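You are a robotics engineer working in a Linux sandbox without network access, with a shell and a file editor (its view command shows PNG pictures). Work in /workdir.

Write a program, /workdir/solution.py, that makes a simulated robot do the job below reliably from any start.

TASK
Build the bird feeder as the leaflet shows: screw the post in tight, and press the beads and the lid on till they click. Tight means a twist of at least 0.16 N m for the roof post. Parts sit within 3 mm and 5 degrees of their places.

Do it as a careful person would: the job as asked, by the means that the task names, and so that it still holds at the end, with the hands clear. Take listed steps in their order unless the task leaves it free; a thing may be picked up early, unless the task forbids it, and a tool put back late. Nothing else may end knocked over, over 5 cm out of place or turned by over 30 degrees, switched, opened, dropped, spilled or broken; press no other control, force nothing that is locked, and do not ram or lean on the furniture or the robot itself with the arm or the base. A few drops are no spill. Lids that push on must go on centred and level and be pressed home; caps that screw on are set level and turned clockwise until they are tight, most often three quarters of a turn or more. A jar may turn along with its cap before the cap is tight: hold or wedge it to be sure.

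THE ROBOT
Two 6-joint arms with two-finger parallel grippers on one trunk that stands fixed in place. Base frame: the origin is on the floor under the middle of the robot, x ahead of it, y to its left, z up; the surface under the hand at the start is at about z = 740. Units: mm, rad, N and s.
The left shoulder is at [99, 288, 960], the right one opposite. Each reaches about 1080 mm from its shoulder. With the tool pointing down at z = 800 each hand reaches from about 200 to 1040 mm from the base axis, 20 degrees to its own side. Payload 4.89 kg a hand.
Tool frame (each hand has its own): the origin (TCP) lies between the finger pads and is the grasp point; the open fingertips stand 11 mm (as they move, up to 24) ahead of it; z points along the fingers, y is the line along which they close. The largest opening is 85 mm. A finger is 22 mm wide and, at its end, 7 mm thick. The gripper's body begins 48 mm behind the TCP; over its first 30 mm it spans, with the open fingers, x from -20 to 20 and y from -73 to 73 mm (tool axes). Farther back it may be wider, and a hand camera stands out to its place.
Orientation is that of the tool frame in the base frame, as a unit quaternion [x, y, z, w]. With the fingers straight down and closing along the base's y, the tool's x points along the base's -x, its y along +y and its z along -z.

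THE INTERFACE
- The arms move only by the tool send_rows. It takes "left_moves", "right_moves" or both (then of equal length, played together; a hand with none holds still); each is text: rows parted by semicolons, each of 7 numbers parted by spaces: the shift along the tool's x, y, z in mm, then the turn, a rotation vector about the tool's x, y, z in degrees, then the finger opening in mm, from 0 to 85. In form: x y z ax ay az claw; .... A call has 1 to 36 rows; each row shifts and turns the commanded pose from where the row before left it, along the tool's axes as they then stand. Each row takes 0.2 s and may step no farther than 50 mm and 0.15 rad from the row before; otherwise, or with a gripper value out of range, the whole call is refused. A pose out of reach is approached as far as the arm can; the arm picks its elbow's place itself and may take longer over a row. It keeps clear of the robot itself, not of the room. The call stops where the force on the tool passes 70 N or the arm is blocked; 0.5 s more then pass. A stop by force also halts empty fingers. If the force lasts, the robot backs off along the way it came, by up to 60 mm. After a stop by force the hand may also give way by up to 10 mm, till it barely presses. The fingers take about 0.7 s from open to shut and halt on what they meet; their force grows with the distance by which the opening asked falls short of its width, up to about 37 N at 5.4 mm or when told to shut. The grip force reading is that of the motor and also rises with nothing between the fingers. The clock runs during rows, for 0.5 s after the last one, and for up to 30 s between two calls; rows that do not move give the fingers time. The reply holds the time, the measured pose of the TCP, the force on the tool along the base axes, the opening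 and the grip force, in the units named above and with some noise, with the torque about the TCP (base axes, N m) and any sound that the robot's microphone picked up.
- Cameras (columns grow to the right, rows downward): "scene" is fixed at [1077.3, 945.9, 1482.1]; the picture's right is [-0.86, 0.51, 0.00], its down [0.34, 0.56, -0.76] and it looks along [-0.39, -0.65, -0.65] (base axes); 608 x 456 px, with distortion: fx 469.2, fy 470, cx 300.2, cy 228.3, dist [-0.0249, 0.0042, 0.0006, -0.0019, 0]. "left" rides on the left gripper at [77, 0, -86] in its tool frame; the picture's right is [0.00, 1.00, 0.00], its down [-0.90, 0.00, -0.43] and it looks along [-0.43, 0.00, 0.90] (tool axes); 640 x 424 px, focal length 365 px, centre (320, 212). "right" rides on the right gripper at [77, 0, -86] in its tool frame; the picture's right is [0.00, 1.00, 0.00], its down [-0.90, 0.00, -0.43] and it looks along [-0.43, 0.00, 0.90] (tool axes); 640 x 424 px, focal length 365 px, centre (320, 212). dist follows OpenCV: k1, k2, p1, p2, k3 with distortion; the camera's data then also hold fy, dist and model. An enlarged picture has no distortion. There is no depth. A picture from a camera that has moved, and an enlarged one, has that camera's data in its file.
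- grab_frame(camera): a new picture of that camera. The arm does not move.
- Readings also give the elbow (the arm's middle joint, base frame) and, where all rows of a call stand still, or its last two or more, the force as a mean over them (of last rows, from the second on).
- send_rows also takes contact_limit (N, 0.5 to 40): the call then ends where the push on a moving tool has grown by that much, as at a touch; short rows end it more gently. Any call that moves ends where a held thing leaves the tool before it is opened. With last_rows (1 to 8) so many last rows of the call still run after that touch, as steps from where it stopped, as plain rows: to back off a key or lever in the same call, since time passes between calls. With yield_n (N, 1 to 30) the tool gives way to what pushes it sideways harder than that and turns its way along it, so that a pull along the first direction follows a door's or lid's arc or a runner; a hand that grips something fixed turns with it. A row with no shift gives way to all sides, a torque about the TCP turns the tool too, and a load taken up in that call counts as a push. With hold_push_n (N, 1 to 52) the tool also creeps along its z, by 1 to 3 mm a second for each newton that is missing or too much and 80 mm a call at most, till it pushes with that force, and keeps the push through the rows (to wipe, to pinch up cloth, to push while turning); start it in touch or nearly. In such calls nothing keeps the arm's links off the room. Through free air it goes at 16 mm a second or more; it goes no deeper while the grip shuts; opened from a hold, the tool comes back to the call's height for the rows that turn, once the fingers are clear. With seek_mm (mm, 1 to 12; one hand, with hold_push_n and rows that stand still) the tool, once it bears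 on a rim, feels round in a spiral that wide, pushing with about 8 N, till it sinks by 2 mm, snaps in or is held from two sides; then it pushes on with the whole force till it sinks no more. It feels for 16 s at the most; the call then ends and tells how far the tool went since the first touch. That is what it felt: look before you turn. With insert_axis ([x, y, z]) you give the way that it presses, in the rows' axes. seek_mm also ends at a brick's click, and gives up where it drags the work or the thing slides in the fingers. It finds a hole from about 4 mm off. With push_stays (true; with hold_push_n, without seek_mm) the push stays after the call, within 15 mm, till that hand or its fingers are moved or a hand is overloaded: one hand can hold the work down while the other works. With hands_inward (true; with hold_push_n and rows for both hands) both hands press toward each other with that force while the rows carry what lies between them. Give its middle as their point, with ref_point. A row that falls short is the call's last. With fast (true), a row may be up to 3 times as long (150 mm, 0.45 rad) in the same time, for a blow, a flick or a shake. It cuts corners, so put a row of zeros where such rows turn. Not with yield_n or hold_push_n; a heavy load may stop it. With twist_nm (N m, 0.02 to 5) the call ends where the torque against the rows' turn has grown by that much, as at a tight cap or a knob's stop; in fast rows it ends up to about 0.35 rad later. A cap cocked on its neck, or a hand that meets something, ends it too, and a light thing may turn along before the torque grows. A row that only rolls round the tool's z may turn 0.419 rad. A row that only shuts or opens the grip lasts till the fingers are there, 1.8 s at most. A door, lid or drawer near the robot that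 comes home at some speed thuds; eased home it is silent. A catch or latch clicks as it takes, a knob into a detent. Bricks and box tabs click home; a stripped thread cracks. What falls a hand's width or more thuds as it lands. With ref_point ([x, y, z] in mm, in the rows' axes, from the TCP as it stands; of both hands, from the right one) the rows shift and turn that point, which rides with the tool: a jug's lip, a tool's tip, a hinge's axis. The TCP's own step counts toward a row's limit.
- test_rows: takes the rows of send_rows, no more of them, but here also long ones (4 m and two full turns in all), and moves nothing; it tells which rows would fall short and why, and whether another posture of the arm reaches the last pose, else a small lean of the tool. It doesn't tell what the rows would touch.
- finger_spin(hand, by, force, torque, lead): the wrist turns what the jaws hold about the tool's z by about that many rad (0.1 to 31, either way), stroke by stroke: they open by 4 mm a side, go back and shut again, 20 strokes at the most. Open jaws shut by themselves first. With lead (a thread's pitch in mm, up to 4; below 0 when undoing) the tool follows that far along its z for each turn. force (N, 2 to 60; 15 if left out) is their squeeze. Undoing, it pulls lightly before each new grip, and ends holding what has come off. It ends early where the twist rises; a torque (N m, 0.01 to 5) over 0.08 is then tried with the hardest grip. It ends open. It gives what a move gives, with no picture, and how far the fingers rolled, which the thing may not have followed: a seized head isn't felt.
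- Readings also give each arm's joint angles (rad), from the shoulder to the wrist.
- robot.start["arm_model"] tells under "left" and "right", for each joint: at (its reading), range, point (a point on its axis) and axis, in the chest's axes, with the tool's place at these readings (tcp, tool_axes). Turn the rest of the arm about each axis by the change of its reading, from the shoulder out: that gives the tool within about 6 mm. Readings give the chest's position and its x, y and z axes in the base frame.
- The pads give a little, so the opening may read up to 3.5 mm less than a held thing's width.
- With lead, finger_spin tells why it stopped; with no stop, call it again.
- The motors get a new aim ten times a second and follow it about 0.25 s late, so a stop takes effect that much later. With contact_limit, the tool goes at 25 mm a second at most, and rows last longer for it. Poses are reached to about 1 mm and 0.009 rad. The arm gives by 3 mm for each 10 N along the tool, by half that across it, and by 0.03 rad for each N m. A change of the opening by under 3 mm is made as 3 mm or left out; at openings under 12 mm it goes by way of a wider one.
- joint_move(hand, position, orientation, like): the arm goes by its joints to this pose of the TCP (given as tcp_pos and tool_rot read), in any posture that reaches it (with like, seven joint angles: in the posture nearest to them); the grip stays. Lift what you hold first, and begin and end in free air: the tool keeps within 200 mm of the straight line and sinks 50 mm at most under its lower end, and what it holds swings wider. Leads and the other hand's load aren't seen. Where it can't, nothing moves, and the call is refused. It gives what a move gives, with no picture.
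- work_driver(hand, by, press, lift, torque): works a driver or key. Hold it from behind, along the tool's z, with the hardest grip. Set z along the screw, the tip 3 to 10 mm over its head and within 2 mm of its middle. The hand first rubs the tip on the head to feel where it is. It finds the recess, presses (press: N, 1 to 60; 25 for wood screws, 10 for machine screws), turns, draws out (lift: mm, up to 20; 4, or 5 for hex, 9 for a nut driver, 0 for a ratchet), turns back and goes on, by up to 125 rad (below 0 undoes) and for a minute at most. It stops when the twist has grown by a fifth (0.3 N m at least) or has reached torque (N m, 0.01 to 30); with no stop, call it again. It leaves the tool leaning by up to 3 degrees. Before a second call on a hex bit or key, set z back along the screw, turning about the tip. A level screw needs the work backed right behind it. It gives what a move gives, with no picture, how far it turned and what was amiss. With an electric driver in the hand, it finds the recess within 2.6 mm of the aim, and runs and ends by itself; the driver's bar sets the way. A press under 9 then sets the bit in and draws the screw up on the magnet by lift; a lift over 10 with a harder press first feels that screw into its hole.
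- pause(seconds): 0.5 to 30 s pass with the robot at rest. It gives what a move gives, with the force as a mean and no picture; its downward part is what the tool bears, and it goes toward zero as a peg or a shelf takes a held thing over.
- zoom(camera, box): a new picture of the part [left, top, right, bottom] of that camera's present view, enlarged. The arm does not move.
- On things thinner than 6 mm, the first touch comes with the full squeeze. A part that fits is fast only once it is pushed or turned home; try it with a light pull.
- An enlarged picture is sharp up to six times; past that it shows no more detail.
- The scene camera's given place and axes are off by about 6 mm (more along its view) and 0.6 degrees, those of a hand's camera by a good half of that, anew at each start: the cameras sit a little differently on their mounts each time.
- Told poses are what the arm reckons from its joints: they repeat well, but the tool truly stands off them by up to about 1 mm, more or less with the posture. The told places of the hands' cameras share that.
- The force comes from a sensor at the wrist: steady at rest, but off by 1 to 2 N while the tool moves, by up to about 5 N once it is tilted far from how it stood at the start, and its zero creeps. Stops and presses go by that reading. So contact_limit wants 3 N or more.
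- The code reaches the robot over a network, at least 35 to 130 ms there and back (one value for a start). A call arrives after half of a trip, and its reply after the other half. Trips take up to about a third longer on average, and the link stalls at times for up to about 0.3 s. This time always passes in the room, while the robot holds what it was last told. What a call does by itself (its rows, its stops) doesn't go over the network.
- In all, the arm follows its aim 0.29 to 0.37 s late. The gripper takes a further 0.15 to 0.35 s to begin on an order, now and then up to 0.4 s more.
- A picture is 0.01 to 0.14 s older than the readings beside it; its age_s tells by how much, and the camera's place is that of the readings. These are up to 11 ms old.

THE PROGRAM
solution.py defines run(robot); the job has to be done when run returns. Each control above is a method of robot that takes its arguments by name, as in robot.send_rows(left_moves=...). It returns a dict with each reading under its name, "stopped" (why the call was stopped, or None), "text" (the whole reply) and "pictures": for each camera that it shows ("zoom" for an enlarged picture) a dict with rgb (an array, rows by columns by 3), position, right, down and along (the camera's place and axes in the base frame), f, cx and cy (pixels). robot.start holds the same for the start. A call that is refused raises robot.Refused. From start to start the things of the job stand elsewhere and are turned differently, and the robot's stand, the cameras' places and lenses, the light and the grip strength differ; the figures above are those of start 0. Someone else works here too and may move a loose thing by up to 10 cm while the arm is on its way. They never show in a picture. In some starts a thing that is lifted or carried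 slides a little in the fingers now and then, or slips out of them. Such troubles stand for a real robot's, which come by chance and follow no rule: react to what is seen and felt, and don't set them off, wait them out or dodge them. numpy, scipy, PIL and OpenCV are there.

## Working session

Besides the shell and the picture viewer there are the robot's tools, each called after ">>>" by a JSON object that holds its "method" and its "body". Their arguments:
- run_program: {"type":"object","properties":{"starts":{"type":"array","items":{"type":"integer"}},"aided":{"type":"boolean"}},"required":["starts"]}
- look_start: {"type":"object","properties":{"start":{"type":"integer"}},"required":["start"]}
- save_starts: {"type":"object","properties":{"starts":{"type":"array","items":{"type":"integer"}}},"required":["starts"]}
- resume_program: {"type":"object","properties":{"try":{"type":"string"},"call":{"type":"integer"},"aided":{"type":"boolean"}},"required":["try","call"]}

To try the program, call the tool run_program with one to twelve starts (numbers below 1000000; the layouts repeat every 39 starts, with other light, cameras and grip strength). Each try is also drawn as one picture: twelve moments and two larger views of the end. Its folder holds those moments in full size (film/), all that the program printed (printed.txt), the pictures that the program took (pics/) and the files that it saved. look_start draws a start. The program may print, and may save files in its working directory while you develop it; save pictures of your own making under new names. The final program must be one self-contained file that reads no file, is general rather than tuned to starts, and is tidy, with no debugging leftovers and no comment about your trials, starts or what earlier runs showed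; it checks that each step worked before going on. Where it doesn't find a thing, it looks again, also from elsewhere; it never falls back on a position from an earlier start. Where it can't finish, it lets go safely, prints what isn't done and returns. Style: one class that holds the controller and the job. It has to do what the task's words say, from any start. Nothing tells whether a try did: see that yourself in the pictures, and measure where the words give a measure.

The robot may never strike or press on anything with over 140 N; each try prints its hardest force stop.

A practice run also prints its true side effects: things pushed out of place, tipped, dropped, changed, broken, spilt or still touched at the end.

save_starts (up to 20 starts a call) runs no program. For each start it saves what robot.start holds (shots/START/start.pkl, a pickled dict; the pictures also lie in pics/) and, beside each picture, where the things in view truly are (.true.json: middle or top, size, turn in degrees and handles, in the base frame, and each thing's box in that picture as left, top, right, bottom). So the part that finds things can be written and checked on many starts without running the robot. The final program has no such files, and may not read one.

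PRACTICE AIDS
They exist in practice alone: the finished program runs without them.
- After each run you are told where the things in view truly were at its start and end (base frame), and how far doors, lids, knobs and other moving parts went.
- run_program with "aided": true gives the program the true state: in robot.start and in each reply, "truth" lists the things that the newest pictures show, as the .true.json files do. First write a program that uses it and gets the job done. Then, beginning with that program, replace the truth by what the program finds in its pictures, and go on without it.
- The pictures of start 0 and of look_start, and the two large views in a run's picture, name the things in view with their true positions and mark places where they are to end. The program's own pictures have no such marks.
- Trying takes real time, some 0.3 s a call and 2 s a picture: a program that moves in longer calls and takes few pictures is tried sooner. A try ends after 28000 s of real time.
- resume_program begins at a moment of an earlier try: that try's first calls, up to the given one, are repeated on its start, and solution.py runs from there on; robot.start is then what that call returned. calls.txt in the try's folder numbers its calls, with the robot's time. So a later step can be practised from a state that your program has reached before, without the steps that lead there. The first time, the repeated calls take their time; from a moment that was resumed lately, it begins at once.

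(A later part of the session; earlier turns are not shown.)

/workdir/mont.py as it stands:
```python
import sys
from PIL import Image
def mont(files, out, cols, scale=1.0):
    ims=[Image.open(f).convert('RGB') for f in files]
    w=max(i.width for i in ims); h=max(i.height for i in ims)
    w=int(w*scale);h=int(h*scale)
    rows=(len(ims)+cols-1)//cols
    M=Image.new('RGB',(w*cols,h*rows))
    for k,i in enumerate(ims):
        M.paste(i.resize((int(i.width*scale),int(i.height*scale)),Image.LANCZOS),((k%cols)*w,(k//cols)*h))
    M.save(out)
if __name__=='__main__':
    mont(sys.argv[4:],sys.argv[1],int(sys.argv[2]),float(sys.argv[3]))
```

```bash
cd /workdir; cat runs/006_start0/printed.txt
```

```text
go [745.1, 275.8, 951.8] [0.0, 1.0, 0.0, -0.001] [0.014, 0.539, 0.0, 1.372, 1.909, 1.571, 0.014] 2.7
x 0.25 [745.2, 276.4, 951.9] [0.0, 1.0, 0.0, -0.001] [0.014, 0.538, 0.0, 1.374, 1.909, 1.571, 0.014] 3.6
x 0.5 [745.2, 276.4, 951.9] [0.0, 1.0, 0.0, -0.001] [0.014, 0.538, 0.0, 1.374, 1.909, 1.571, 0.014] 4.5
x 0.75 [745.2, 276.4, 951.9] [0.0, 1.0, 0.0, -0.001] [0.014, 0.538, 0.0, 1.374, 1.909, 1.571, 0.014] 5.4
x 1.0 [745.2, 276.4, 951.9] [0.0, 1.0, 0.0, -0.001] [0.014, 0.538, 0.0, 1.374, 1.909, 1.571, 0.014] 6.3
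x 1.25 [745.2, 276.4, 951.9] [0.0, 1.0, 0.0, -0.001] [0.014, 0.538, 0.0, 1.374, 1.909, 1.571, 0.014] 7.2
x 1.5 [745.2, 276.4, 951.9] [0.0, 1.0, 0.0, -0.001] [0.014, 0.538, 0.0, 1.374, 1.909, 1.571, 0.014] 8.1
x 1.75 [743.7, 276.1, 952.3] [0.0, 1.0, 0.0, -0.001] [0.014, 0.534, 0.0, 1.379, 1.911, 1.571, 0.014] 9.0
x 2.0 [743.8, 276.1, 952.2] [0.0, 1.0, 0.0, -0.001] [0.014, 0.536, 0.0, 1.377, 1.911, 1.571, 0.014] 10.0
x 2.25 [743.8, 276.1, 952.2] [0.0, 1.0, 0.0, -0.001] [0.014, 0.536, 0.0, 1.377, 1.911, 1.571, 0.014] 10.9
x 2.5 [743.8, 276.1, 952.2] [0.0, 1.0, 0.0, -0.001] [0.014, 0.534, 0.0, 1.377, 1.911, 1.571, 0.014] 11.8
x 2.75 [743.8, 276.1, 952.2] [0.0, 1.0, 0.0, -0.001] [0.014, 0.534, 0.0, 1.377, 1.911, 1.571, 0.014] 12.7
x 3.0 [743.8, 276.1, 952.2] [0.0, 1.0, 0.0, -0.001] [0.014, 0.536, 0.0, 1.377, 1.911, 1.571, 0.014] 13.6
x -0.25 [743.8, 276.1, 952.2] [0.0, 1.0, 0.0, -0.001] [0.014, 0.536, 0.0, 1.377, 1.911, 1.571, 0.014] 14.5
x -0.5 [743.8, 276.1, 952.2] [0.0, 1.0, 0.0, -0.001] [0.014, 0.536, 0.0, 1.377, 1.911, 1.571, 0.014] 15.4
x -0.75 [743.8, 276.1, 952.2] [0.0, 1.0, 0.0, -0.001] [0.014, 0.536, 0.0, 1.377, 1.911, 1.571, 0.014] 16.3
x -1.0 [743.8, 276.1, 952.2] [0.0, 1.0, 0.0, -0.001] [0.014, 0.536, 0.0, 1.377, 1.911, 1.571, 0.014] 17.2
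x -1.25 [743.8, 276.1, 952.2] [0.0, 1.0, 0.0, -0.001] [0.014, 0.534, 0.0, 1.377, 1.911, 1.571, 0.014] 18.1
x -1.5 [743.8, 276.1, 952.2] [0.0, 1.0, 0.0, -0.001] [0.014, 0.536, 0.0, 1.377, 1.911, 1.571, 0.014] 19.1
x -1.75 [745.1, 276.5, 951.8] [0.0, 1.0, 0.0, -0.001] [0.014, 0.538, 0.0, 1.374, 1.909, 1.571, 0.014] 20.0
x -2.0 [745.0, 276.4, 951.9] [0.0, 1.0, 0.0, -0.001] [0.014, 0.538, 0.0, 1.374, 1.909, 1.571, 0.014] 20.9
x -2.25 [745.0, 276.5, 951.9] [0.0, 1.0, 0.0, -0.001] [0.014, 0.538, 0.0, 1.374, 1.909, 1.571, 0.014] 21.8
x -2.5 [745.0, 276.4, 951.9] [0.0, 1.0, 0.0, -0.001] [0.014, 0.538, 0.0, 1.374, 1.909, 1.571, 0.014] 22.7
x -2.75 [745.0, 276.4, 951.9] [0.0, 1.0, 0.0, -0.001] [0.014, 0.538, 0.0, 1.374, 1.909, 1.571, 0.014] 23.6
x -3.0 [745.0, 276.4, 951.9] [0.0, 1.0, 0.0, -0.001] [0.014, 0.538, 0.0, 1.374, 1.909, 1.571, 0.014] 24.5
y 0.25 [745.0, 276.4, 951.9] [0.0, 1.0, 0.0, -0.001] [0.014, 0.538, 0.0, 1.374, 1.909, 1.571, 0.014] 25.4
y 0.5 [745.0, 276.5, 951.9] [0.0, 1.0, 0.0, -0.001] [0.014, 0.538, 0.0, 1.374, 1.909, 1.571, 0.014] 26.3
y 0.75 [745.0, 276.4, 951.9] [0.0, 1.0, 0.0, -0.001] [0.014, 0.538, 0.0, 1.374, 1.909, 1.571, 0.014] 27.2
y 1.0 [745.6, 277.3, 951.9] [0.0, 1.0, 0.0, -0.001] [0.012, 0.539, 0.0, 1.372, 1.909, 1.571, 0.012] 28.1
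y 1.25 [745.6, 277.3, 951.9] [0.0, 1.0, 0.0, -0.001] [0.012, 0.539, 0.0, 1.372, 1.909, 1.571, 0.012] 29.0
y 1.5 [745.6, 277.3, 951.9] [0.0, 1.0, 0.0, -0.001] [0.012, 0.539, 0.0, 1.372, 1.909, 1.571, 0.012] 30.0
y 1.75 [745.6, 277.3, 951.9] [0.0, 1.0, 0.0, -0.001] [0.012, 0.539, 0.0, 1.372, 1.909, 1.571, 0.012] 30.9
y 2.0 [745.6, 277.3, 951.9] [0.0, 1.0, 0.0, -0.001] [0.012, 0.539, 0.0, 1.372, 1.909, 1.571, 0.012] 31.8
y 2.25 [746.0, 278.3, 952.1] [0.0, 1.0, 0.0, -0.001] [0.012, 0.539, 0.0, 1.37, 1.909, 1.571, 0.012] 32.8
y 2.5 [746.0, 278.3, 952.0] [0.0, 1.0, 0.0, -0.001] [0.012, 0.539, 0.0, 1.37, 1.909, 1.571, 0.012] 33.6
y 2.75 [746.0, 278.3, 952.1] [0.0, 1.0, 0.0, -0.001] [0.012, 0.539, 0.0, 1.37, 1.909, 1.571, 0.012] 34.5
y 3.0 [745.2, 278.6, 952.0] [0.0, 1.0, 0.0, -0.001] [0.01, 0.538, 0.0, 1.375, 1.911, 1.571, 0.01] 35.5
y -0.25 [745.2, 278.6, 952.0] [0.0, 1.0, 0.0, -0.001] [0.01, 0.538, 0.0, 1.374, 1.911, 1.571, 0.01] 36.4
y -0.5 [745.2, 278.6, 952.0] [0.0, 1.0, 0.0, -0.001] [0.01, 0.538, 0.0, 1.374, 1.911, 1.571, 0.01] 37.4
y -0.75 [746.1, 278.2, 952.1] [0.0, 1.0, 0.0, -0.001] [0.012, 0.539, 0.0, 1.37, 1.909, 1.571, 0.012] 38.4
y -1.0 [746.0, 278.2, 952.0] [0.0, 1.0, 0.0, -0.001] [0.012, 0.539, 0.0, 1.372, 1.909, 1.571, 0.012] 39.3
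y -1.25 [745.3, 277.1, 952.1] [0.0, 1.0, 0.0, -0.001] [0.012, 0.539, 0.0, 1.372, 1.909, 1.571, 0.014] 40.2
y -1.5 [745.3, 277.1, 952.1] [0.0, 1.0, 0.0, -0.001] [0.012, 0.539, 0.0, 1.372, 1.909, 1.571, 0.014] 41.3
y -1.75 [745.3, 277.1, 952.1] [0.0, 1.0, 0.0, -0.001] [0.012, 0.539, 0.0, 1.372, 1.909, 1.571, 0.014] 42.2
y -2.0 [745.3, 277.1, 952.1] [0.0, 1.0, 0.0, -0.001] [0.012, 0.539, 0.0, 1.372, 1.909, 1.571, 0.014] 43.1
y -2.25 [745.3, 277.1, 952.1] [0.0, 1.0, 0.0, -0.001] [0.012, 0.539, 0.0, 1.372, 1.909, 1.571, 0.014] 44.0
y -2.5 [745.3, 277.1, 952.1] [0.0, 1.0, 0.0, -0.001] [0.012, 0.539, 0.0, 1.372, 1.909, 1.571, 0.014] 44.9
y -2.75 [745.3, 277.1, 952.1] [0.0, 1.0, 0.0, -0.001] [0.012, 0.539, 0.0, 1.372, 1.909, 1.571, 0.014] 45.8
y -3.0 [746.1, 275.7, 951.8] [0.0, 1.0, 0.0, -0.001] [0.014, 0.539, 0.0, 1.37, 1.909, 1.571, 0.016] 46.7
z 0.25 [746.1, 275.7, 951.8] [0.0, 1.0, 0.0, -0.001] [0.014, 0.539, 0.0, 1.37, 1.909, 1.571, 0.016] 47.6
z 0.5 [746.1, 275.7, 951.8] [0.0, 1.0, 0.0, -0.001] [0.014, 0.539, 0.0, 1.37, 1.909, 1.571, 0.016] 48.5
z 0.75 [746.1, 275.7, 951.8] [0.0, 1.0, 0.0, -0.001] [0.014, 0.539, 0.0, 1.37, 1.909, 1.571, 0.016] 49.5
z 1.0 [746.1, 275.7, 951.8] [0.0, 1.0, 0.0, -0.001] [0.014, 0.539, 0.0, 1.37, 1.909, 1.571, 0.016] 50.4
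z 1.25 [745.9, 275.7, 950.9] [0.0, 1.0, 0.0, -0.001] [0.014, 0.541, 0.0, 1.372, 1.911, 1.571, 0.016] 51.3
z 1.5 [746.0, 275.7, 950.9] [0.0, 1.0, 0.0, -0.001] [0.014, 0.541, 0.0, 1.372, 1.911, 1.571, 0.016] 52.2
z 1.75 [746.0, 275.7, 950.9] [0.0, 1.0, 0.0, -0.001] [0.014, 0.541, 0.0, 1.372, 1.911, 1.571, 0.016] 53.1
z 2.0 [746.0, 275.7, 950.9] [0.0, 1.0, 0.0, -0.001] [0.014, 0.541, 0.0, 1.372, 1.911, 1.571, 0.016] 54.0
z 2.25 [746.0, 275.7, 950.9] [0.0, 1.0, 0.0, -0.001] [0.014, 0.541, 0.0, 1.372, 1.911, 1.571, 0.016] 54.9
z 2.5 [745.9, 276.0, 949.8] [0.0, 1.0, 0.0, -0.001] [0.014, 0.541, 0.0, 1.374, 1.913, 1.571, 0.016] 55.8
z 2.75 [746.0, 276.0, 949.8] [0.0, 1.0, 0.0, -0.001] [0.014, 0.541, 0.0, 1.374, 1.913, 1.571, 0.016] 56.7
z 3.0 [746.0, 276.0, 949.8] [0.0, 1.0, 0.0, -0.001] [0.014, 0.541, 0.0, 1.374, 1.913, 1.571, 0.016] 57.6
z -0.25 [746.0, 276.0, 949.8] [0.0, 1.0, 0.0, -0.001] [0.014, 0.541, 0.0, 1.374, 1.913, 1.571, 0.016] 58.5
z -0.5 [746.0, 276.0, 949.8] [0.0, 1.0, 0.0, -0.001] [0.014, 0.541, 0.0, 1.374, 1.913, 1.571, 0.016] 59.4
z -0.75 [746.0, 276.0, 949.8] [0.0, 1.0, 0.0, -0.001] [0.014, 0.541, 0.0, 1.374, 1.913, 1.571, 0.016] 60.3
z -1.0 [746.0, 276.1, 950.9] [0.0, 1.0, 0.0, -0.001] [0.014, 0.541, 0.0, 1.372, 1.911, 1.571, 0.016] 61.2
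z -1.25 [745.9, 276.1, 950.9] [0.0, 1.0, 0.0, -0.001] [0.014, 0.541, 0.0, 1.372, 1.911, 1.571, 0.016] 62.1
z -1.5 [746.0, 276.1, 950.9] [0.0, 1.0, 0.0, -0.001] [0.014, 0.541, 0.0, 1.372, 1.911, 1.571, 0.016] 63.0
z -1.75 [746.0, 276.1, 950.9] [0.0, 1.0, 0.0, -0.001] [0.014, 0.541, 0.0, 1.372, 1.911, 1.571, 0.016] 63.9
z -2.0 [745.9, 276.1, 950.9] [0.0, 1.0, 0.0, -0.001] [0.014, 0.541, 0.0, 1.372, 1.911, 1.571, 0.016] 64.8
z -2.25 [745.8, 275.8, 952.1] [0.0, 1.0, 0.0, -0.001] [0.014, 0.539, 0.0, 1.37, 1.909, 1.571, 0.016] 65.7
z -2.5 [745.8, 275.8, 952.1] [0.0, 1.0, 0.0, -0.001] [0.014, 0.539, 0.0, 1.37, 1.909, 1.571, 0.016] 66.6
z -2.75 [745.8, 275.8, 952.1] [0.0, 1.0, 0.0, -0.001] [0.014, 0.539, 0.0, 1.37, 1.909, 1.571, 0.016] 67.5
z -3.0 [745.8, 275.8, 952.1] [0.0, 1.0, 0.0, -0.001] [0.014, 0.539, 0.0, 1.37, 1.909, 1.571, 0.016] 68.4
back [  6.8 -11.5 -23. ] [745.2, 276.1, 952.7] [0.0, 1.0, 0.0, -0.001] [0.014, 0.538, 0.0, 1.372, 1.908, 1.571, 0.014] 69.5
   pause [745.4, 276.3, 952.3] [0.0, 1.0, 0.0, -0.001] [0.014, 0.538, 0.0, 1.372, 1.909, 1.571, 0.014] 70.6
back [-24.2  15.7  20.6] [745.4, 276.8, 951.2] [0.0, 1.0, 0.0, 0.0] [0.014, 0.539, 0.0, 1.374, 1.911, 1.571, 0.014] 71.7
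   pause [745.2, 276.2, 952.2] [0.0, 1.0, 0.0, -0.001] [0.014, 0.538, 0.0, 1.372, 1.909, 1.571, 0.014] 72.8
back [ 5.3 11.5  2.2] [745.8, 276.0, 951.9] [0.0, 1.0, 0.0, -0.001] [0.014, 0.541, 0.0, 1.37, 1.909, 1.571, 0.016] 73.9
   pause [745.6, 276.1, 952.1] [0.0, 1.0, 0.0, -0.001] [0.014, 0.539, 0.0, 1.37, 1.909, 1.571, 0.014] 75.0
back [ 21.8  15.8 -24.9] [745.5, 275.9, 951.9] [-0.001, 1.0, 0.0, -0.001] [0.014, 0.539, 0.0, 1.37, 1.908, 1.571, 0.016] 76.1
   pause [745.5, 275.9, 952.1] [0.0, 1.0, 0.0, -0.001] [0.014, 0.538, 0.0, 1.372, 1.909, 1.571, 0.014] 77.3
back [ 17.9 -23.3  11.5] [745.5, 275.9, 952.6] [0.0, 1.0, -0.001, -0.001] [0.014, 0.539, 0.0, 1.37, 1.908, 1.569, 0.014] 78.4
   pause [745.5, 276.1, 952.4] [0.0, 1.0, 0.0, -0.001] [0.014, 0.539, 0.0, 1.37, 1.908, 1.571, 0.014] 79.5
back [-16.2  18.2   2.1] [745.9, 276.8, 951.1] [-0.001, 1.0, 0.0, -0.001] [0.014, 0.539, 0.0, 1.372, 1.911, 1.571, 0.014] 80.6
   pause [745.7, 276.6, 951.8] [0.0, 1.0, 0.0, -0.001] [0.014, 0.539, 0.0, 1.372, 1.909, 1.571, 0.014] 81.7
back [-10.   -3.9 -23.6] [745.8, 276.3, 953.1] [0.0, 1.0, 0.0, 0.0] [0.014, 0.539, 0.0, 1.37, 1.908, 1.571, 0.014] 82.8
   pause [745.8, 276.3, 952.0] [0.0, 1.0, 0.0, -0.001] [0.014, 0.539, 0.0, 1.37, 1.909, 1.571, 0.014] 83.9
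back [-18.8   8.5   7.4] [745.7, 276.2, 951.8] [0.0, 1.0, 0.0, -0.001] [0.014, 0.539, 0.0, 1.372, 1.909, 1.571, 0.016] 85.0
   pause [745.8, 275.9, 952.3] [0.0, 1.0, 0.0, -0.001] [0.014, 0.539, 0.0, 1.37, 1.908, 1.571, 0.016] 86.1
back [ 5.8 -5.8 24.9] [745.8, 276.1, 951.9] [0.0, 1.0, 0.0, -0.001] [0.014, 0.539, 0.0, 1.37, 1.909, 1.571, 0.014] 87.3
   pause [745.8, 276.1, 952.4] [0.0, 1.0, 0.0, -0.001] [0.014, 0.539, 0.0, 1.37, 1.908, 1.571, 0.014] 88.4
back [24.   9.3  7.5] [745.6, 276.3, 952.2] [0.0, 1.0, 0.0, -0.001] [0.014, 0.539, 0.0, 1.37, 1.908, 1.571, 0.014] 89.7
   pause [745.5, 276.3, 952.3] [0.0, 1.0, 0.0, -0.001] [0.014, 0.539, 0.0, 1.37, 1.909, 1.571, 0.014] 90.8
back [  9.4  -5.6 -18.2] [745.3, 276.0, 952.0] [0.0, 1.0, 0.0, -0.001] [0.014, 0.539, 0.0, 1.372, 1.909, 1.571, 0.016] 91.9
   pause [745.3, 276.1, 952.0] [0.0, 1.0, 0.0, -0.001] [0.014, 0.538, 0.0, 1.372, 1.909, 1.571, 0.014] 93.0
back [11.1  1.3 -9.5] [745.7, 276.1, 952.5] [0.0, 1.0, 0.0, -0.001] [0.014, 0.539, 0.0, 1.37, 1.908, 1.571, 0.014] 94.1
   pause [745.6, 276.3, 952.4] [0.0, 1.0, 0.0, -0.001] [0.014, 0.539, 0.0, 1.37, 1.908, 1.571, 0.014] 95.2
```

```bash
cd /workdir; cat > dev/base0.py <<'E'
import numpy as np, pickle
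from scipy.spatial.transform import Rotation as Rot
HANDS=('left','right')
DOWN=np.diag([-1.,1.,-1.])
UP=np.array([0,0,1.])
def rot(v): return Rot.from_rotvec(v).as_matrix()
def rz(a): return rot([0,0,a])
def attitude(yaw, lean=0., side=0.):
    """tool down, the camera behind it as it faces along yaw; lean>0 points the fingers forward."""
    return rz(yaw)@rot([side,0,0])@rot([0,-lean,0])@DOWN
def split(R):
    z=-R[:,2]; ax=np.cross(UP,z); s=np.linalg.norm(ax)
    tilt=ax/s*np.arctan2(s,z[2]) if s>1e-9 else np.zeros(3)
    Q=rot(-tilt)@R@DOWN
    return tilt, np.arctan2(Q[1,0],Q[0,0])
def wrap(a): return (a+np.pi)%(2*np.pi)-np.pi
class Base:
    def __init__(s,robot):
        s.robot=robot; s.now=robot.start
        s.aim={h:s.pose(h) for h in HANDS}; s.gap={h:85. for h in HANDS}
        s.logf=open('log.txt','w'); s.pics=[]
    def log(s,*a): print(*a,file=s.logf,flush=True)
    def pose(s,h): return np.array(s.now[h+'_tcp_pos']), Rot.from_quat(s.now[h+'_tool_rot']).as_matrix()
    def ik(s,h,p,R):
        m=1. if h=='left' else -1.
        M=np.array([1,m,1.]); p=p*M; x=R[:,0]*M; z=R[:,2]*M
        w=p-242*z-np.array([60,420,960.])
        r=np.hypot(w[0],w[1])
        if r<140: return None
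        az=np.arctan2(w[1],w[0])+np.arcsin(134/r)
        n=np.array([-np.sin(az),np.cos(az),0]); e=np.array([np.cos(az),np.sin(az),0])
        q5=np.arccos(np.clip(-z@n,-1,1))
        a5=np.cross(z,n); a5/=np.linalg.norm(a5)
        c=w-100*a5; u,v=c@e,c[2]; d=np.hypot(u,v)
        k=(d*d-425**2-392**2)/(2*425*392)
        if abs(k)>1: return None
        q3=np.arccos(k); q2=np.arctan2(u,v)-np.arctan2(392*np.sin(q3),425+392*np.cos(q3))
        q4=q2+q3+np.arctan2(a5[2],a5@e)
        q6=np.arctan2(np.cross(-a5,x)@(-z),-a5@x)
        return np.array([-az,q2,q3,q4,q5,q6*m])
    def q(s,h): return np.delete(s.now[h+'_joint angles'],2)
    def send(s,h,poses,gap=None,**kw):
        if gap is not None: s.gap[h]=gap
        p0,R0=s.aim[h]; rows=[]
        for p,R in poses:
            d=R0.T@(p-p0); a=np.degrees(Rot.from_matrix(R0.T@R).as_rotvec())
            rows.append(' '.join('%.3f'%v for v in (*d,*a,s.gap[h]))); p0,R0=p,R
        s.now=s.robot.send_rows(**{h+'_moves':';'.join(rows)},**kw)
        s.aim[h]=(p0,R0)
        if s.now['stopped'] or 'hold_push_n' in kw or 'out of reach' in s.now['text']:
            s.aim[h]=s.pose(h)
        return s.now
    def line(s,h,p,R,step=40.,turn=0.13):
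        p0,R0=s.aim[h]; t0,y0=split(R0); t1,y1=split(R)
        dy=wrap(y1-y0); qa,qb=s.q(h),s.ik(h,p,R)
        if qb is not None:
            m=1. if h=='left' else -1.
            guess=(qb[5]-qa[5])-m*(qb[0]-qa[0])
            dy+=2*np.pi*np.round((guess-dy)/(2*np.pi))
        n=int(max(1,np.ceil(np.linalg.norm(p-p0)/step),np.ceil((abs(dy)+np.linalg.norm(t1-t0))/turn)))
        return [(p0+(p-p0)*k,rot(t0+(t1-t0)*k)@rz(y0+dy*k)@DOWN) for k in np.arange(1,n+1)/n]
    def move(s,h,p,R=None,gap=None,step=40.,still=1,**kw):
        p=np.array(p,float)
        if R is None: R=s.aim[h][1]
        poses=s.line(h,p,R,step); poses+=[poses[-1]]*still
        for i in range(0,len(poses),36):
            s.send(h,poses[i:i+36],gap,**kw)
            if s.now['stopped']: break
        return s.now
    def grip(s,h,gap):
        return s.send(h,[s.aim[h]],gap)
    def brief(s,h,tag=''):
        r=s.now
        extra=[l for l in r['text'].split('\n') if not l.startswith(('left_','right_','chest','time')) and 'joints allow' not in l]
        s.log(tag,'t',r['time'],'p',r[h+'_tcp_pos'],'F',r[h+'_ft_force'],'T',r[h+'_torque'],'op',r[h+'_opening'],'g',r[h+'_grasp_force'],'stop',r['stopped'],extra)
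    def shot(s,cam,box=None,tag=''):
        r=s.robot.grab_frame(camera=cam) if box is None else s.robot.zoom(camera=cam,box=[int(b) for b in box])
        pic=dict(list(r['pictures'].values())[0]); pic['tag']=tag; pic['cam']=cam
        if cam in HANDS: pic['tool']=s.pose(cam); pic['opening']=s.now[cam+'_opening']
        pic['truth']=r.get('truth')
        s.pics.append(pic)
        return pic
    def save(s): pickle.dump(s.pics,open('pics.pkl','wb'))
    def project(s,pic,P):
        d=np.atleast_2d(P)-pic['position']
        z=d@pic['along']
        return np.stack([pic['cx']+pic['f']*(d@pic['right'])/z,pic['cy']+pic['f']*(d@pic['down'])/z],-1)
    def zoom_at(s,h,P,size,tag=''):
        p,R=s.pose(h)
        c=p+R@[77,0,-86]; d=R.T@(np.array(P)-c)
        z=d@[-.429,0,.903]; u=320+365*d[1]/z; v=212+365*(d@[-.903,0,-.429])/z
        w=max(54,365*size/z/2); hh=w*424/640
        u=np.clip(u,w,640-w); v=np.clip(v,hh,424-hh)
        return s.shot(h,[u-w,v-hh,u+w,v+hh],tag)
    def view(s,h,P,dist,yaw,lean=0.):
        R=attitude(yaw,lean)
        d=R@np.array([-.429,0,.903])+R@np.array([-.903,0,-.429])*-0.1
        d/=np.linalg.norm(d)
        return np.array(P)-d*dist-R@[77,0,-86],R
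E
cat > solution.py <<'E'
import sys; sys.path.insert(0,'/workdir/dev')
from base0 import *
def run(robot):
    b=Base(robot); T={}
    for t in robot.start['truth']: T.setdefault(t['name'],[]).append(t)
    for h in HANDS: b.log(h,b.q(h),b.ik(h,*b.pose(h)))
    h='left'
    B=np.array(T['feeder board'][0]['centre']); B[2]=770
    def look(P,dist,yaw,lean,sizes,tag):
        p,R=b.view(h,P,dist,np.radians(yaw),np.radians(lean))
        q=b.ik(h,p,R)
        if q is None or abs(q[5])>3: b.log('skip',tag,q); return
        p0,R0=b.aim[h]
        b.move(h,[*p0[:2],max(p0[2],950)]); b.move(h,[*p[:2],max(p[2],950)],R); b.move(h,p,R,still=3)
        b.brief(h,tag); b.log('   ',np.round(p,1),np.round(q,3),b.q(h))
        b.shot(h,tag=tag)
        for z in sizes: b.zoom_at(h,P,z,tag)
    for yaw,lean in ((0,0),(-60,0),(-120,0),(60,0),(130,0),(-45,-25),(-45,25),(0,25)):
        look(B,260,yaw,lean,[280],'board')
    for nm,i,sz in (('thread spool',1,70),('wooden bead',1,60),('seed cup',1,110),('roof post',0,170),('short rail',1,170),('long rail',0,240)):
        P=T[nm][i]['centre']
        for yaw,lean in ((0,-25),(-45,25),(30,25)):
            look(P,230,yaw,lean,[sz],nm)
    for yaw,lean in ((0,-10),(-45,25),(30,25)):
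        look([915,330,760],300,yaw,lean,[220],'lid')
    b.save()
E
```

```text
(no output)
```

>>> {"method": "run_program", "body": {"starts": [0], "aided": true}}

```text
start 0: the program ran to its end; ended at 165 s after 130 calls; force stops 0; side effects: none; picture: runs/007_start0/film.png
truly, at the start (base frame, mm): feeder board middle [702.0, 127.0, 780.0], turned -167.0 degrees; seed cup middle [770.0, 387.0, 763.0], turned -22.0 degrees; seed cup middle [821.0, 440.0, 763.0], turned -36.0 degrees; thread spool middle [641.0, 292.0, 754.0], turned -41.0 degrees; thread spool middle [516.0, 215.0, 754.0], turned 68.0 degrees; thread spool middle [441.0, 200.0, 754.0], turned 45.0 degrees; thread spool middle [337.0, -18.0, 754.0], turned 114.0 degrees; long rail middle [575.0, -10.0, 746.0], turned -42.0 degrees; long rail middle [468.0, 33.0, 746.0], turned 138.0 degrees; short rail middle [520.0, -86.0, 746.0], turned -44.0 degrees; short rail middle [533.0, -202.0, 746.0], turned 131.0 degrees; roof post middle [894.0, 547.0, 754.0], turned 170.0 degrees; wooden bead middle [666.0, 341.0, 751.0], turned -152.0 degrees; wooden bead middle [598.0, 337.0, 751.0], turned 77.0 degrees; wooden bead middle [728.0, 332.0, 751.0], turned 153.0 degrees; wooden bead middle [472.0, 105.0, 751.0], turned 69.0 degrees
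truly, at the end (base frame, mm): feeder board middle [702.0, 127.0, 780.0], turned -167.0 degrees; seed cup middle [770.0, 387.0, 763.0], turned -22.0 degrees; seed cup middle [821.0, 440.0, 763.0], turned -36.0 degrees; thread spool middle [641.0, 292.0, 754.0], turned -41.0 degrees; thread spool middle [516.0, 215.0, 754.0], turned 68.0 degrees; thread spool middle [441.0, 200.0, 754.0], turned 45.0 degrees; thread spool middle [337.0, -18.0, 754.0], turned 114.0 degrees; long rail middle [575.0, -10.0, 746.0], turned -42.0 degrees; long rail middle [468.0, 33.0, 746.0], turned 138.0 degrees; short rail middle [520.0, -86.0, 746.0], turned -44.0 degrees; short rail middle [533.0, -202.0, 746.0], turned 131.0 degrees; roof post middle [894.0, 547.0, 754.0], turned 170.0 degrees; wooden bead middle [666.0, 341.0, 751.0], turned -152.0 degrees; wooden bead middle [598.0, 337.0, 751.0], turned 77.0 degrees; wooden bead middle [728.0, 332.0, 751.0], turned 153.0 degrees; wooden bead middle [472.0, 105.0, 751.0], turned 69.0 degrees
```

```bash
cd /workdir; cut -c1-220 runs/007_start0/log.txt | head -30; ls runs/007_start0/pics | grep png | tr '\n' ' '
```

```text
left [-0.288  0.077  1.777  1.852  1.571 -0.288] [-0.28875363  0.07597122  1.77761725  1.85167127  1.57136584 -0.28875309]
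right [0.353 0.213 1.557 1.77  1.569 0.353] [ 0.3528447   0.21231397  1.55834714  1.77135037  1.56891885 -0.35084535]
board t 5.9 p [691.8, 126.6, 929.7] F [-0.2, 0.2, 0.4] T [-0.04, -0.06, 0.03] op 85.3 g 0.0 stop None []
    [691.4 127.  928.8] [0.241 0.549 1.42  1.969 1.571 0.241] [0.241 0.55  1.417 1.965 1.571 0.241]
board t 11.4 p [697.2, 136.0, 929.3] F [-0.2, -0.3, 0.5] T [0.02, -0.04, -0.01] op 85.3 g 0.0 stop None []
    [696.7 136.2 928.8] [ 0.226  0.551  1.416  1.967  1.571 -0.821] [ 0.225  0.553  1.41   1.96   1.569 -0.817]
board t 17.0 p [708.0, 135.8, 929.5] F [0.4, 0.1, -0.2] T [-0.02, 0.02, -0.03] op 85.3 g 0.1 stop None []
    [707.3 136.2 928.8] [ 0.222  0.573  1.381  1.954  1.571 -1.872] [ 0.222  0.572  1.381  1.955  1.567 -1.874]
board t 25.7 p [697.1, 117.4, 929.5] F [-0.3, 0.0, 0.1] T [-0.02, -0.03, -0.03] op 85.3 g 0.0 stop None []
    [696.7 117.8 928.8] [0.252 0.568 1.388 1.956 1.571 1.299] [0.253 0.569 1.386 1.955 1.571 1.297]
board t 31.4 p [709.2, 118.9, 929.2] F [-0.2, 0.0, 0.1] T [-0.03, -0.04, 0.0] op 85.3 g 0.1 stop None []
    [708.8 118.8 928.8] [0.246 0.592 1.349 1.941 1.571 2.515] [0.246 0.595 1.342 1.934 1.571 2.515]
board t 40.6 p [742.9, 86.1, 919.4] F [-1.6, -1.0, 0.5] T [0.06, -0.26, -0.16] op 85.3 g 0.2 stop None []
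    [742.6  86.4 918.4] [ 0.336  1.021  0.563  1.187  1.755 -0.412] [ 0.337  1.021  0.564  1.189  1.758 -0.412]
board t 46.0 p [648.4, 180.8, 910.0] F [1.4, 1.1, -0.8] T [-0.14, 0.14, -0.07] op 85.3 g 0.1 stop None []
    [647.7 181.3 909.4] [ 0.062  0.339  1.974  2.65   1.287 -0.675] [ 0.063  0.34   1.972  2.651  1.288 -0.674]
board t 51.9 p [626.2, 126.8, 909.7] F [1.5, 1.1, -0.8] T [-0.12, 0.13, -0.03] op 85.3 g 0.0 stop None []
    [625.2 127.  909.4] [0.317 0.37  1.953 2.741 1.703 0.289] [0.316 0.372 1.951 2.74  1.702 0.29 ]
thread spool t 57.4 p [571.7, 214.7, 873.2] F [-1.5, -1.6, -0.6] T [0.16, -0.17, -0.17] op 85.3 g 0.1 stop None []
    [570.7 215.  872.5] [0.114 0.5   1.603 1.67  1.523 0.103] [0.113 0.501 1.599 1.667 1.522 0.101]
thread spool t 64.1 p [477.3, 254.3, 872.6] F [2.0, 0.8, -0.9] T [-0.11, 0.21, -0.07] op 85.3 g 0.1 stop None []
    [476.6 254.4 872.1] [-0.12   0.023  2.508  2.811  1.232 -0.858] [-0.119  0.023  2.506  2.81   1.234 -0.852]
thread spool t 71.2 p [468.3, 187.2, 872.8] F [0.9, 0.8, -0.2] T [-0.08, 0.1, 0.02] op 85.3 g 0.1 stop None []
    [467.8 187.2 872.1] [0.408 0.176 2.323 2.77  1.917 0.884] [0.407 0.175 2.325 2.775 1.913 0.878]
wooden bead t 77.8 p [653.5, 336.8, 870.6] F [-1.3, -1.0, -0.2] T [0.07, -0.17, -0.13] op 85.3 g 0.1 stop None []
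    [652.7 337.  869.5] [-0.074  0.617  1.419  1.6    1.602 -0.067] [-0.075  0.616  1.417  1.599  1.599 -0.065]
wooden bead t 84.9 p [559.6, 376.1, 869.9] F [1.6, 0.7, -1.0] T [-0.12, 0.17, -0.06] op 85.3 g 0.0 stop None []
    [558.6 376.4 869.1] [-0.386  0.157  2.323  2.659  1.171 -1.135] [-0.386  0.157  2.321  2.658  1.169 -1.133]
wooden bead t 92.5 p [550.7, 309.2, 870.1] F [0.9, 1.1, -0.4] T [-0.09, 0.07, 0.02] op 85.3 g 0.0 stop None []
    [549.8 309.2 869.1] [0.069 0.224 2.31  2.904 1.809 0.548] [0.07  0.223 2.309 2.904 1.812 0.541]
000_left.png 000_right.png 000_scene.png 005_left.png 006_zoom.png 011_left.png 012_zoom.png 017_left.png 018_zoom.png 023_left.png 024_zoom.png 029_left.png 030_zoom.png 035_left.png 036_zoom.png 041_left.png 042_zoom.png 047_left.png 048_zoom.png 053_left.png 054_zoom.png 059_left.png 060_zoom.png 065_left.png 066_zoom.png 071_left.png 072_zoom.png 077_left.png 078_zoom.png 083_left.png 084_zoom.png 089_left.png 090_zoom.png 095_left.png 096_zoom.png 101_left.png 102_zoom.png 107_left.png 108_zoom.png 113_left.png 114_zoom.png 118_left.png 119_zoom.png 124_left.png 125_zoom.png 129_left.png 130_zoom.png 135_left.png 136_zoom.png 141_left.png 142_zoom.png 146_left.png 147_zoom.png 152_left.png 153_zoom.png 
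```

```bash
cd /workdir; sed -i 's/q4,q5,q6\*m\]/q4,q5,q6]/; s/guess=(qb\[5\]-qa\[5\])-m\*(qb\[0\]-qa\[0\])/guess=m*((qb[5]-qa[5])-(qb[0]-qa[0]))/' dev/base0.py; cd runs/007_start0/pics; python3 ../../../mont.py /workdir/tmp/m1.png 3 1 {006,036,042,054,060,072,078,090,096}_zoom.png; python3 ../../../mont.py /workdir/tmp/m2.png 3 1 {102,108,114,119,125,130,136,147,153}_zoom.png
```

```text
(no output)
```

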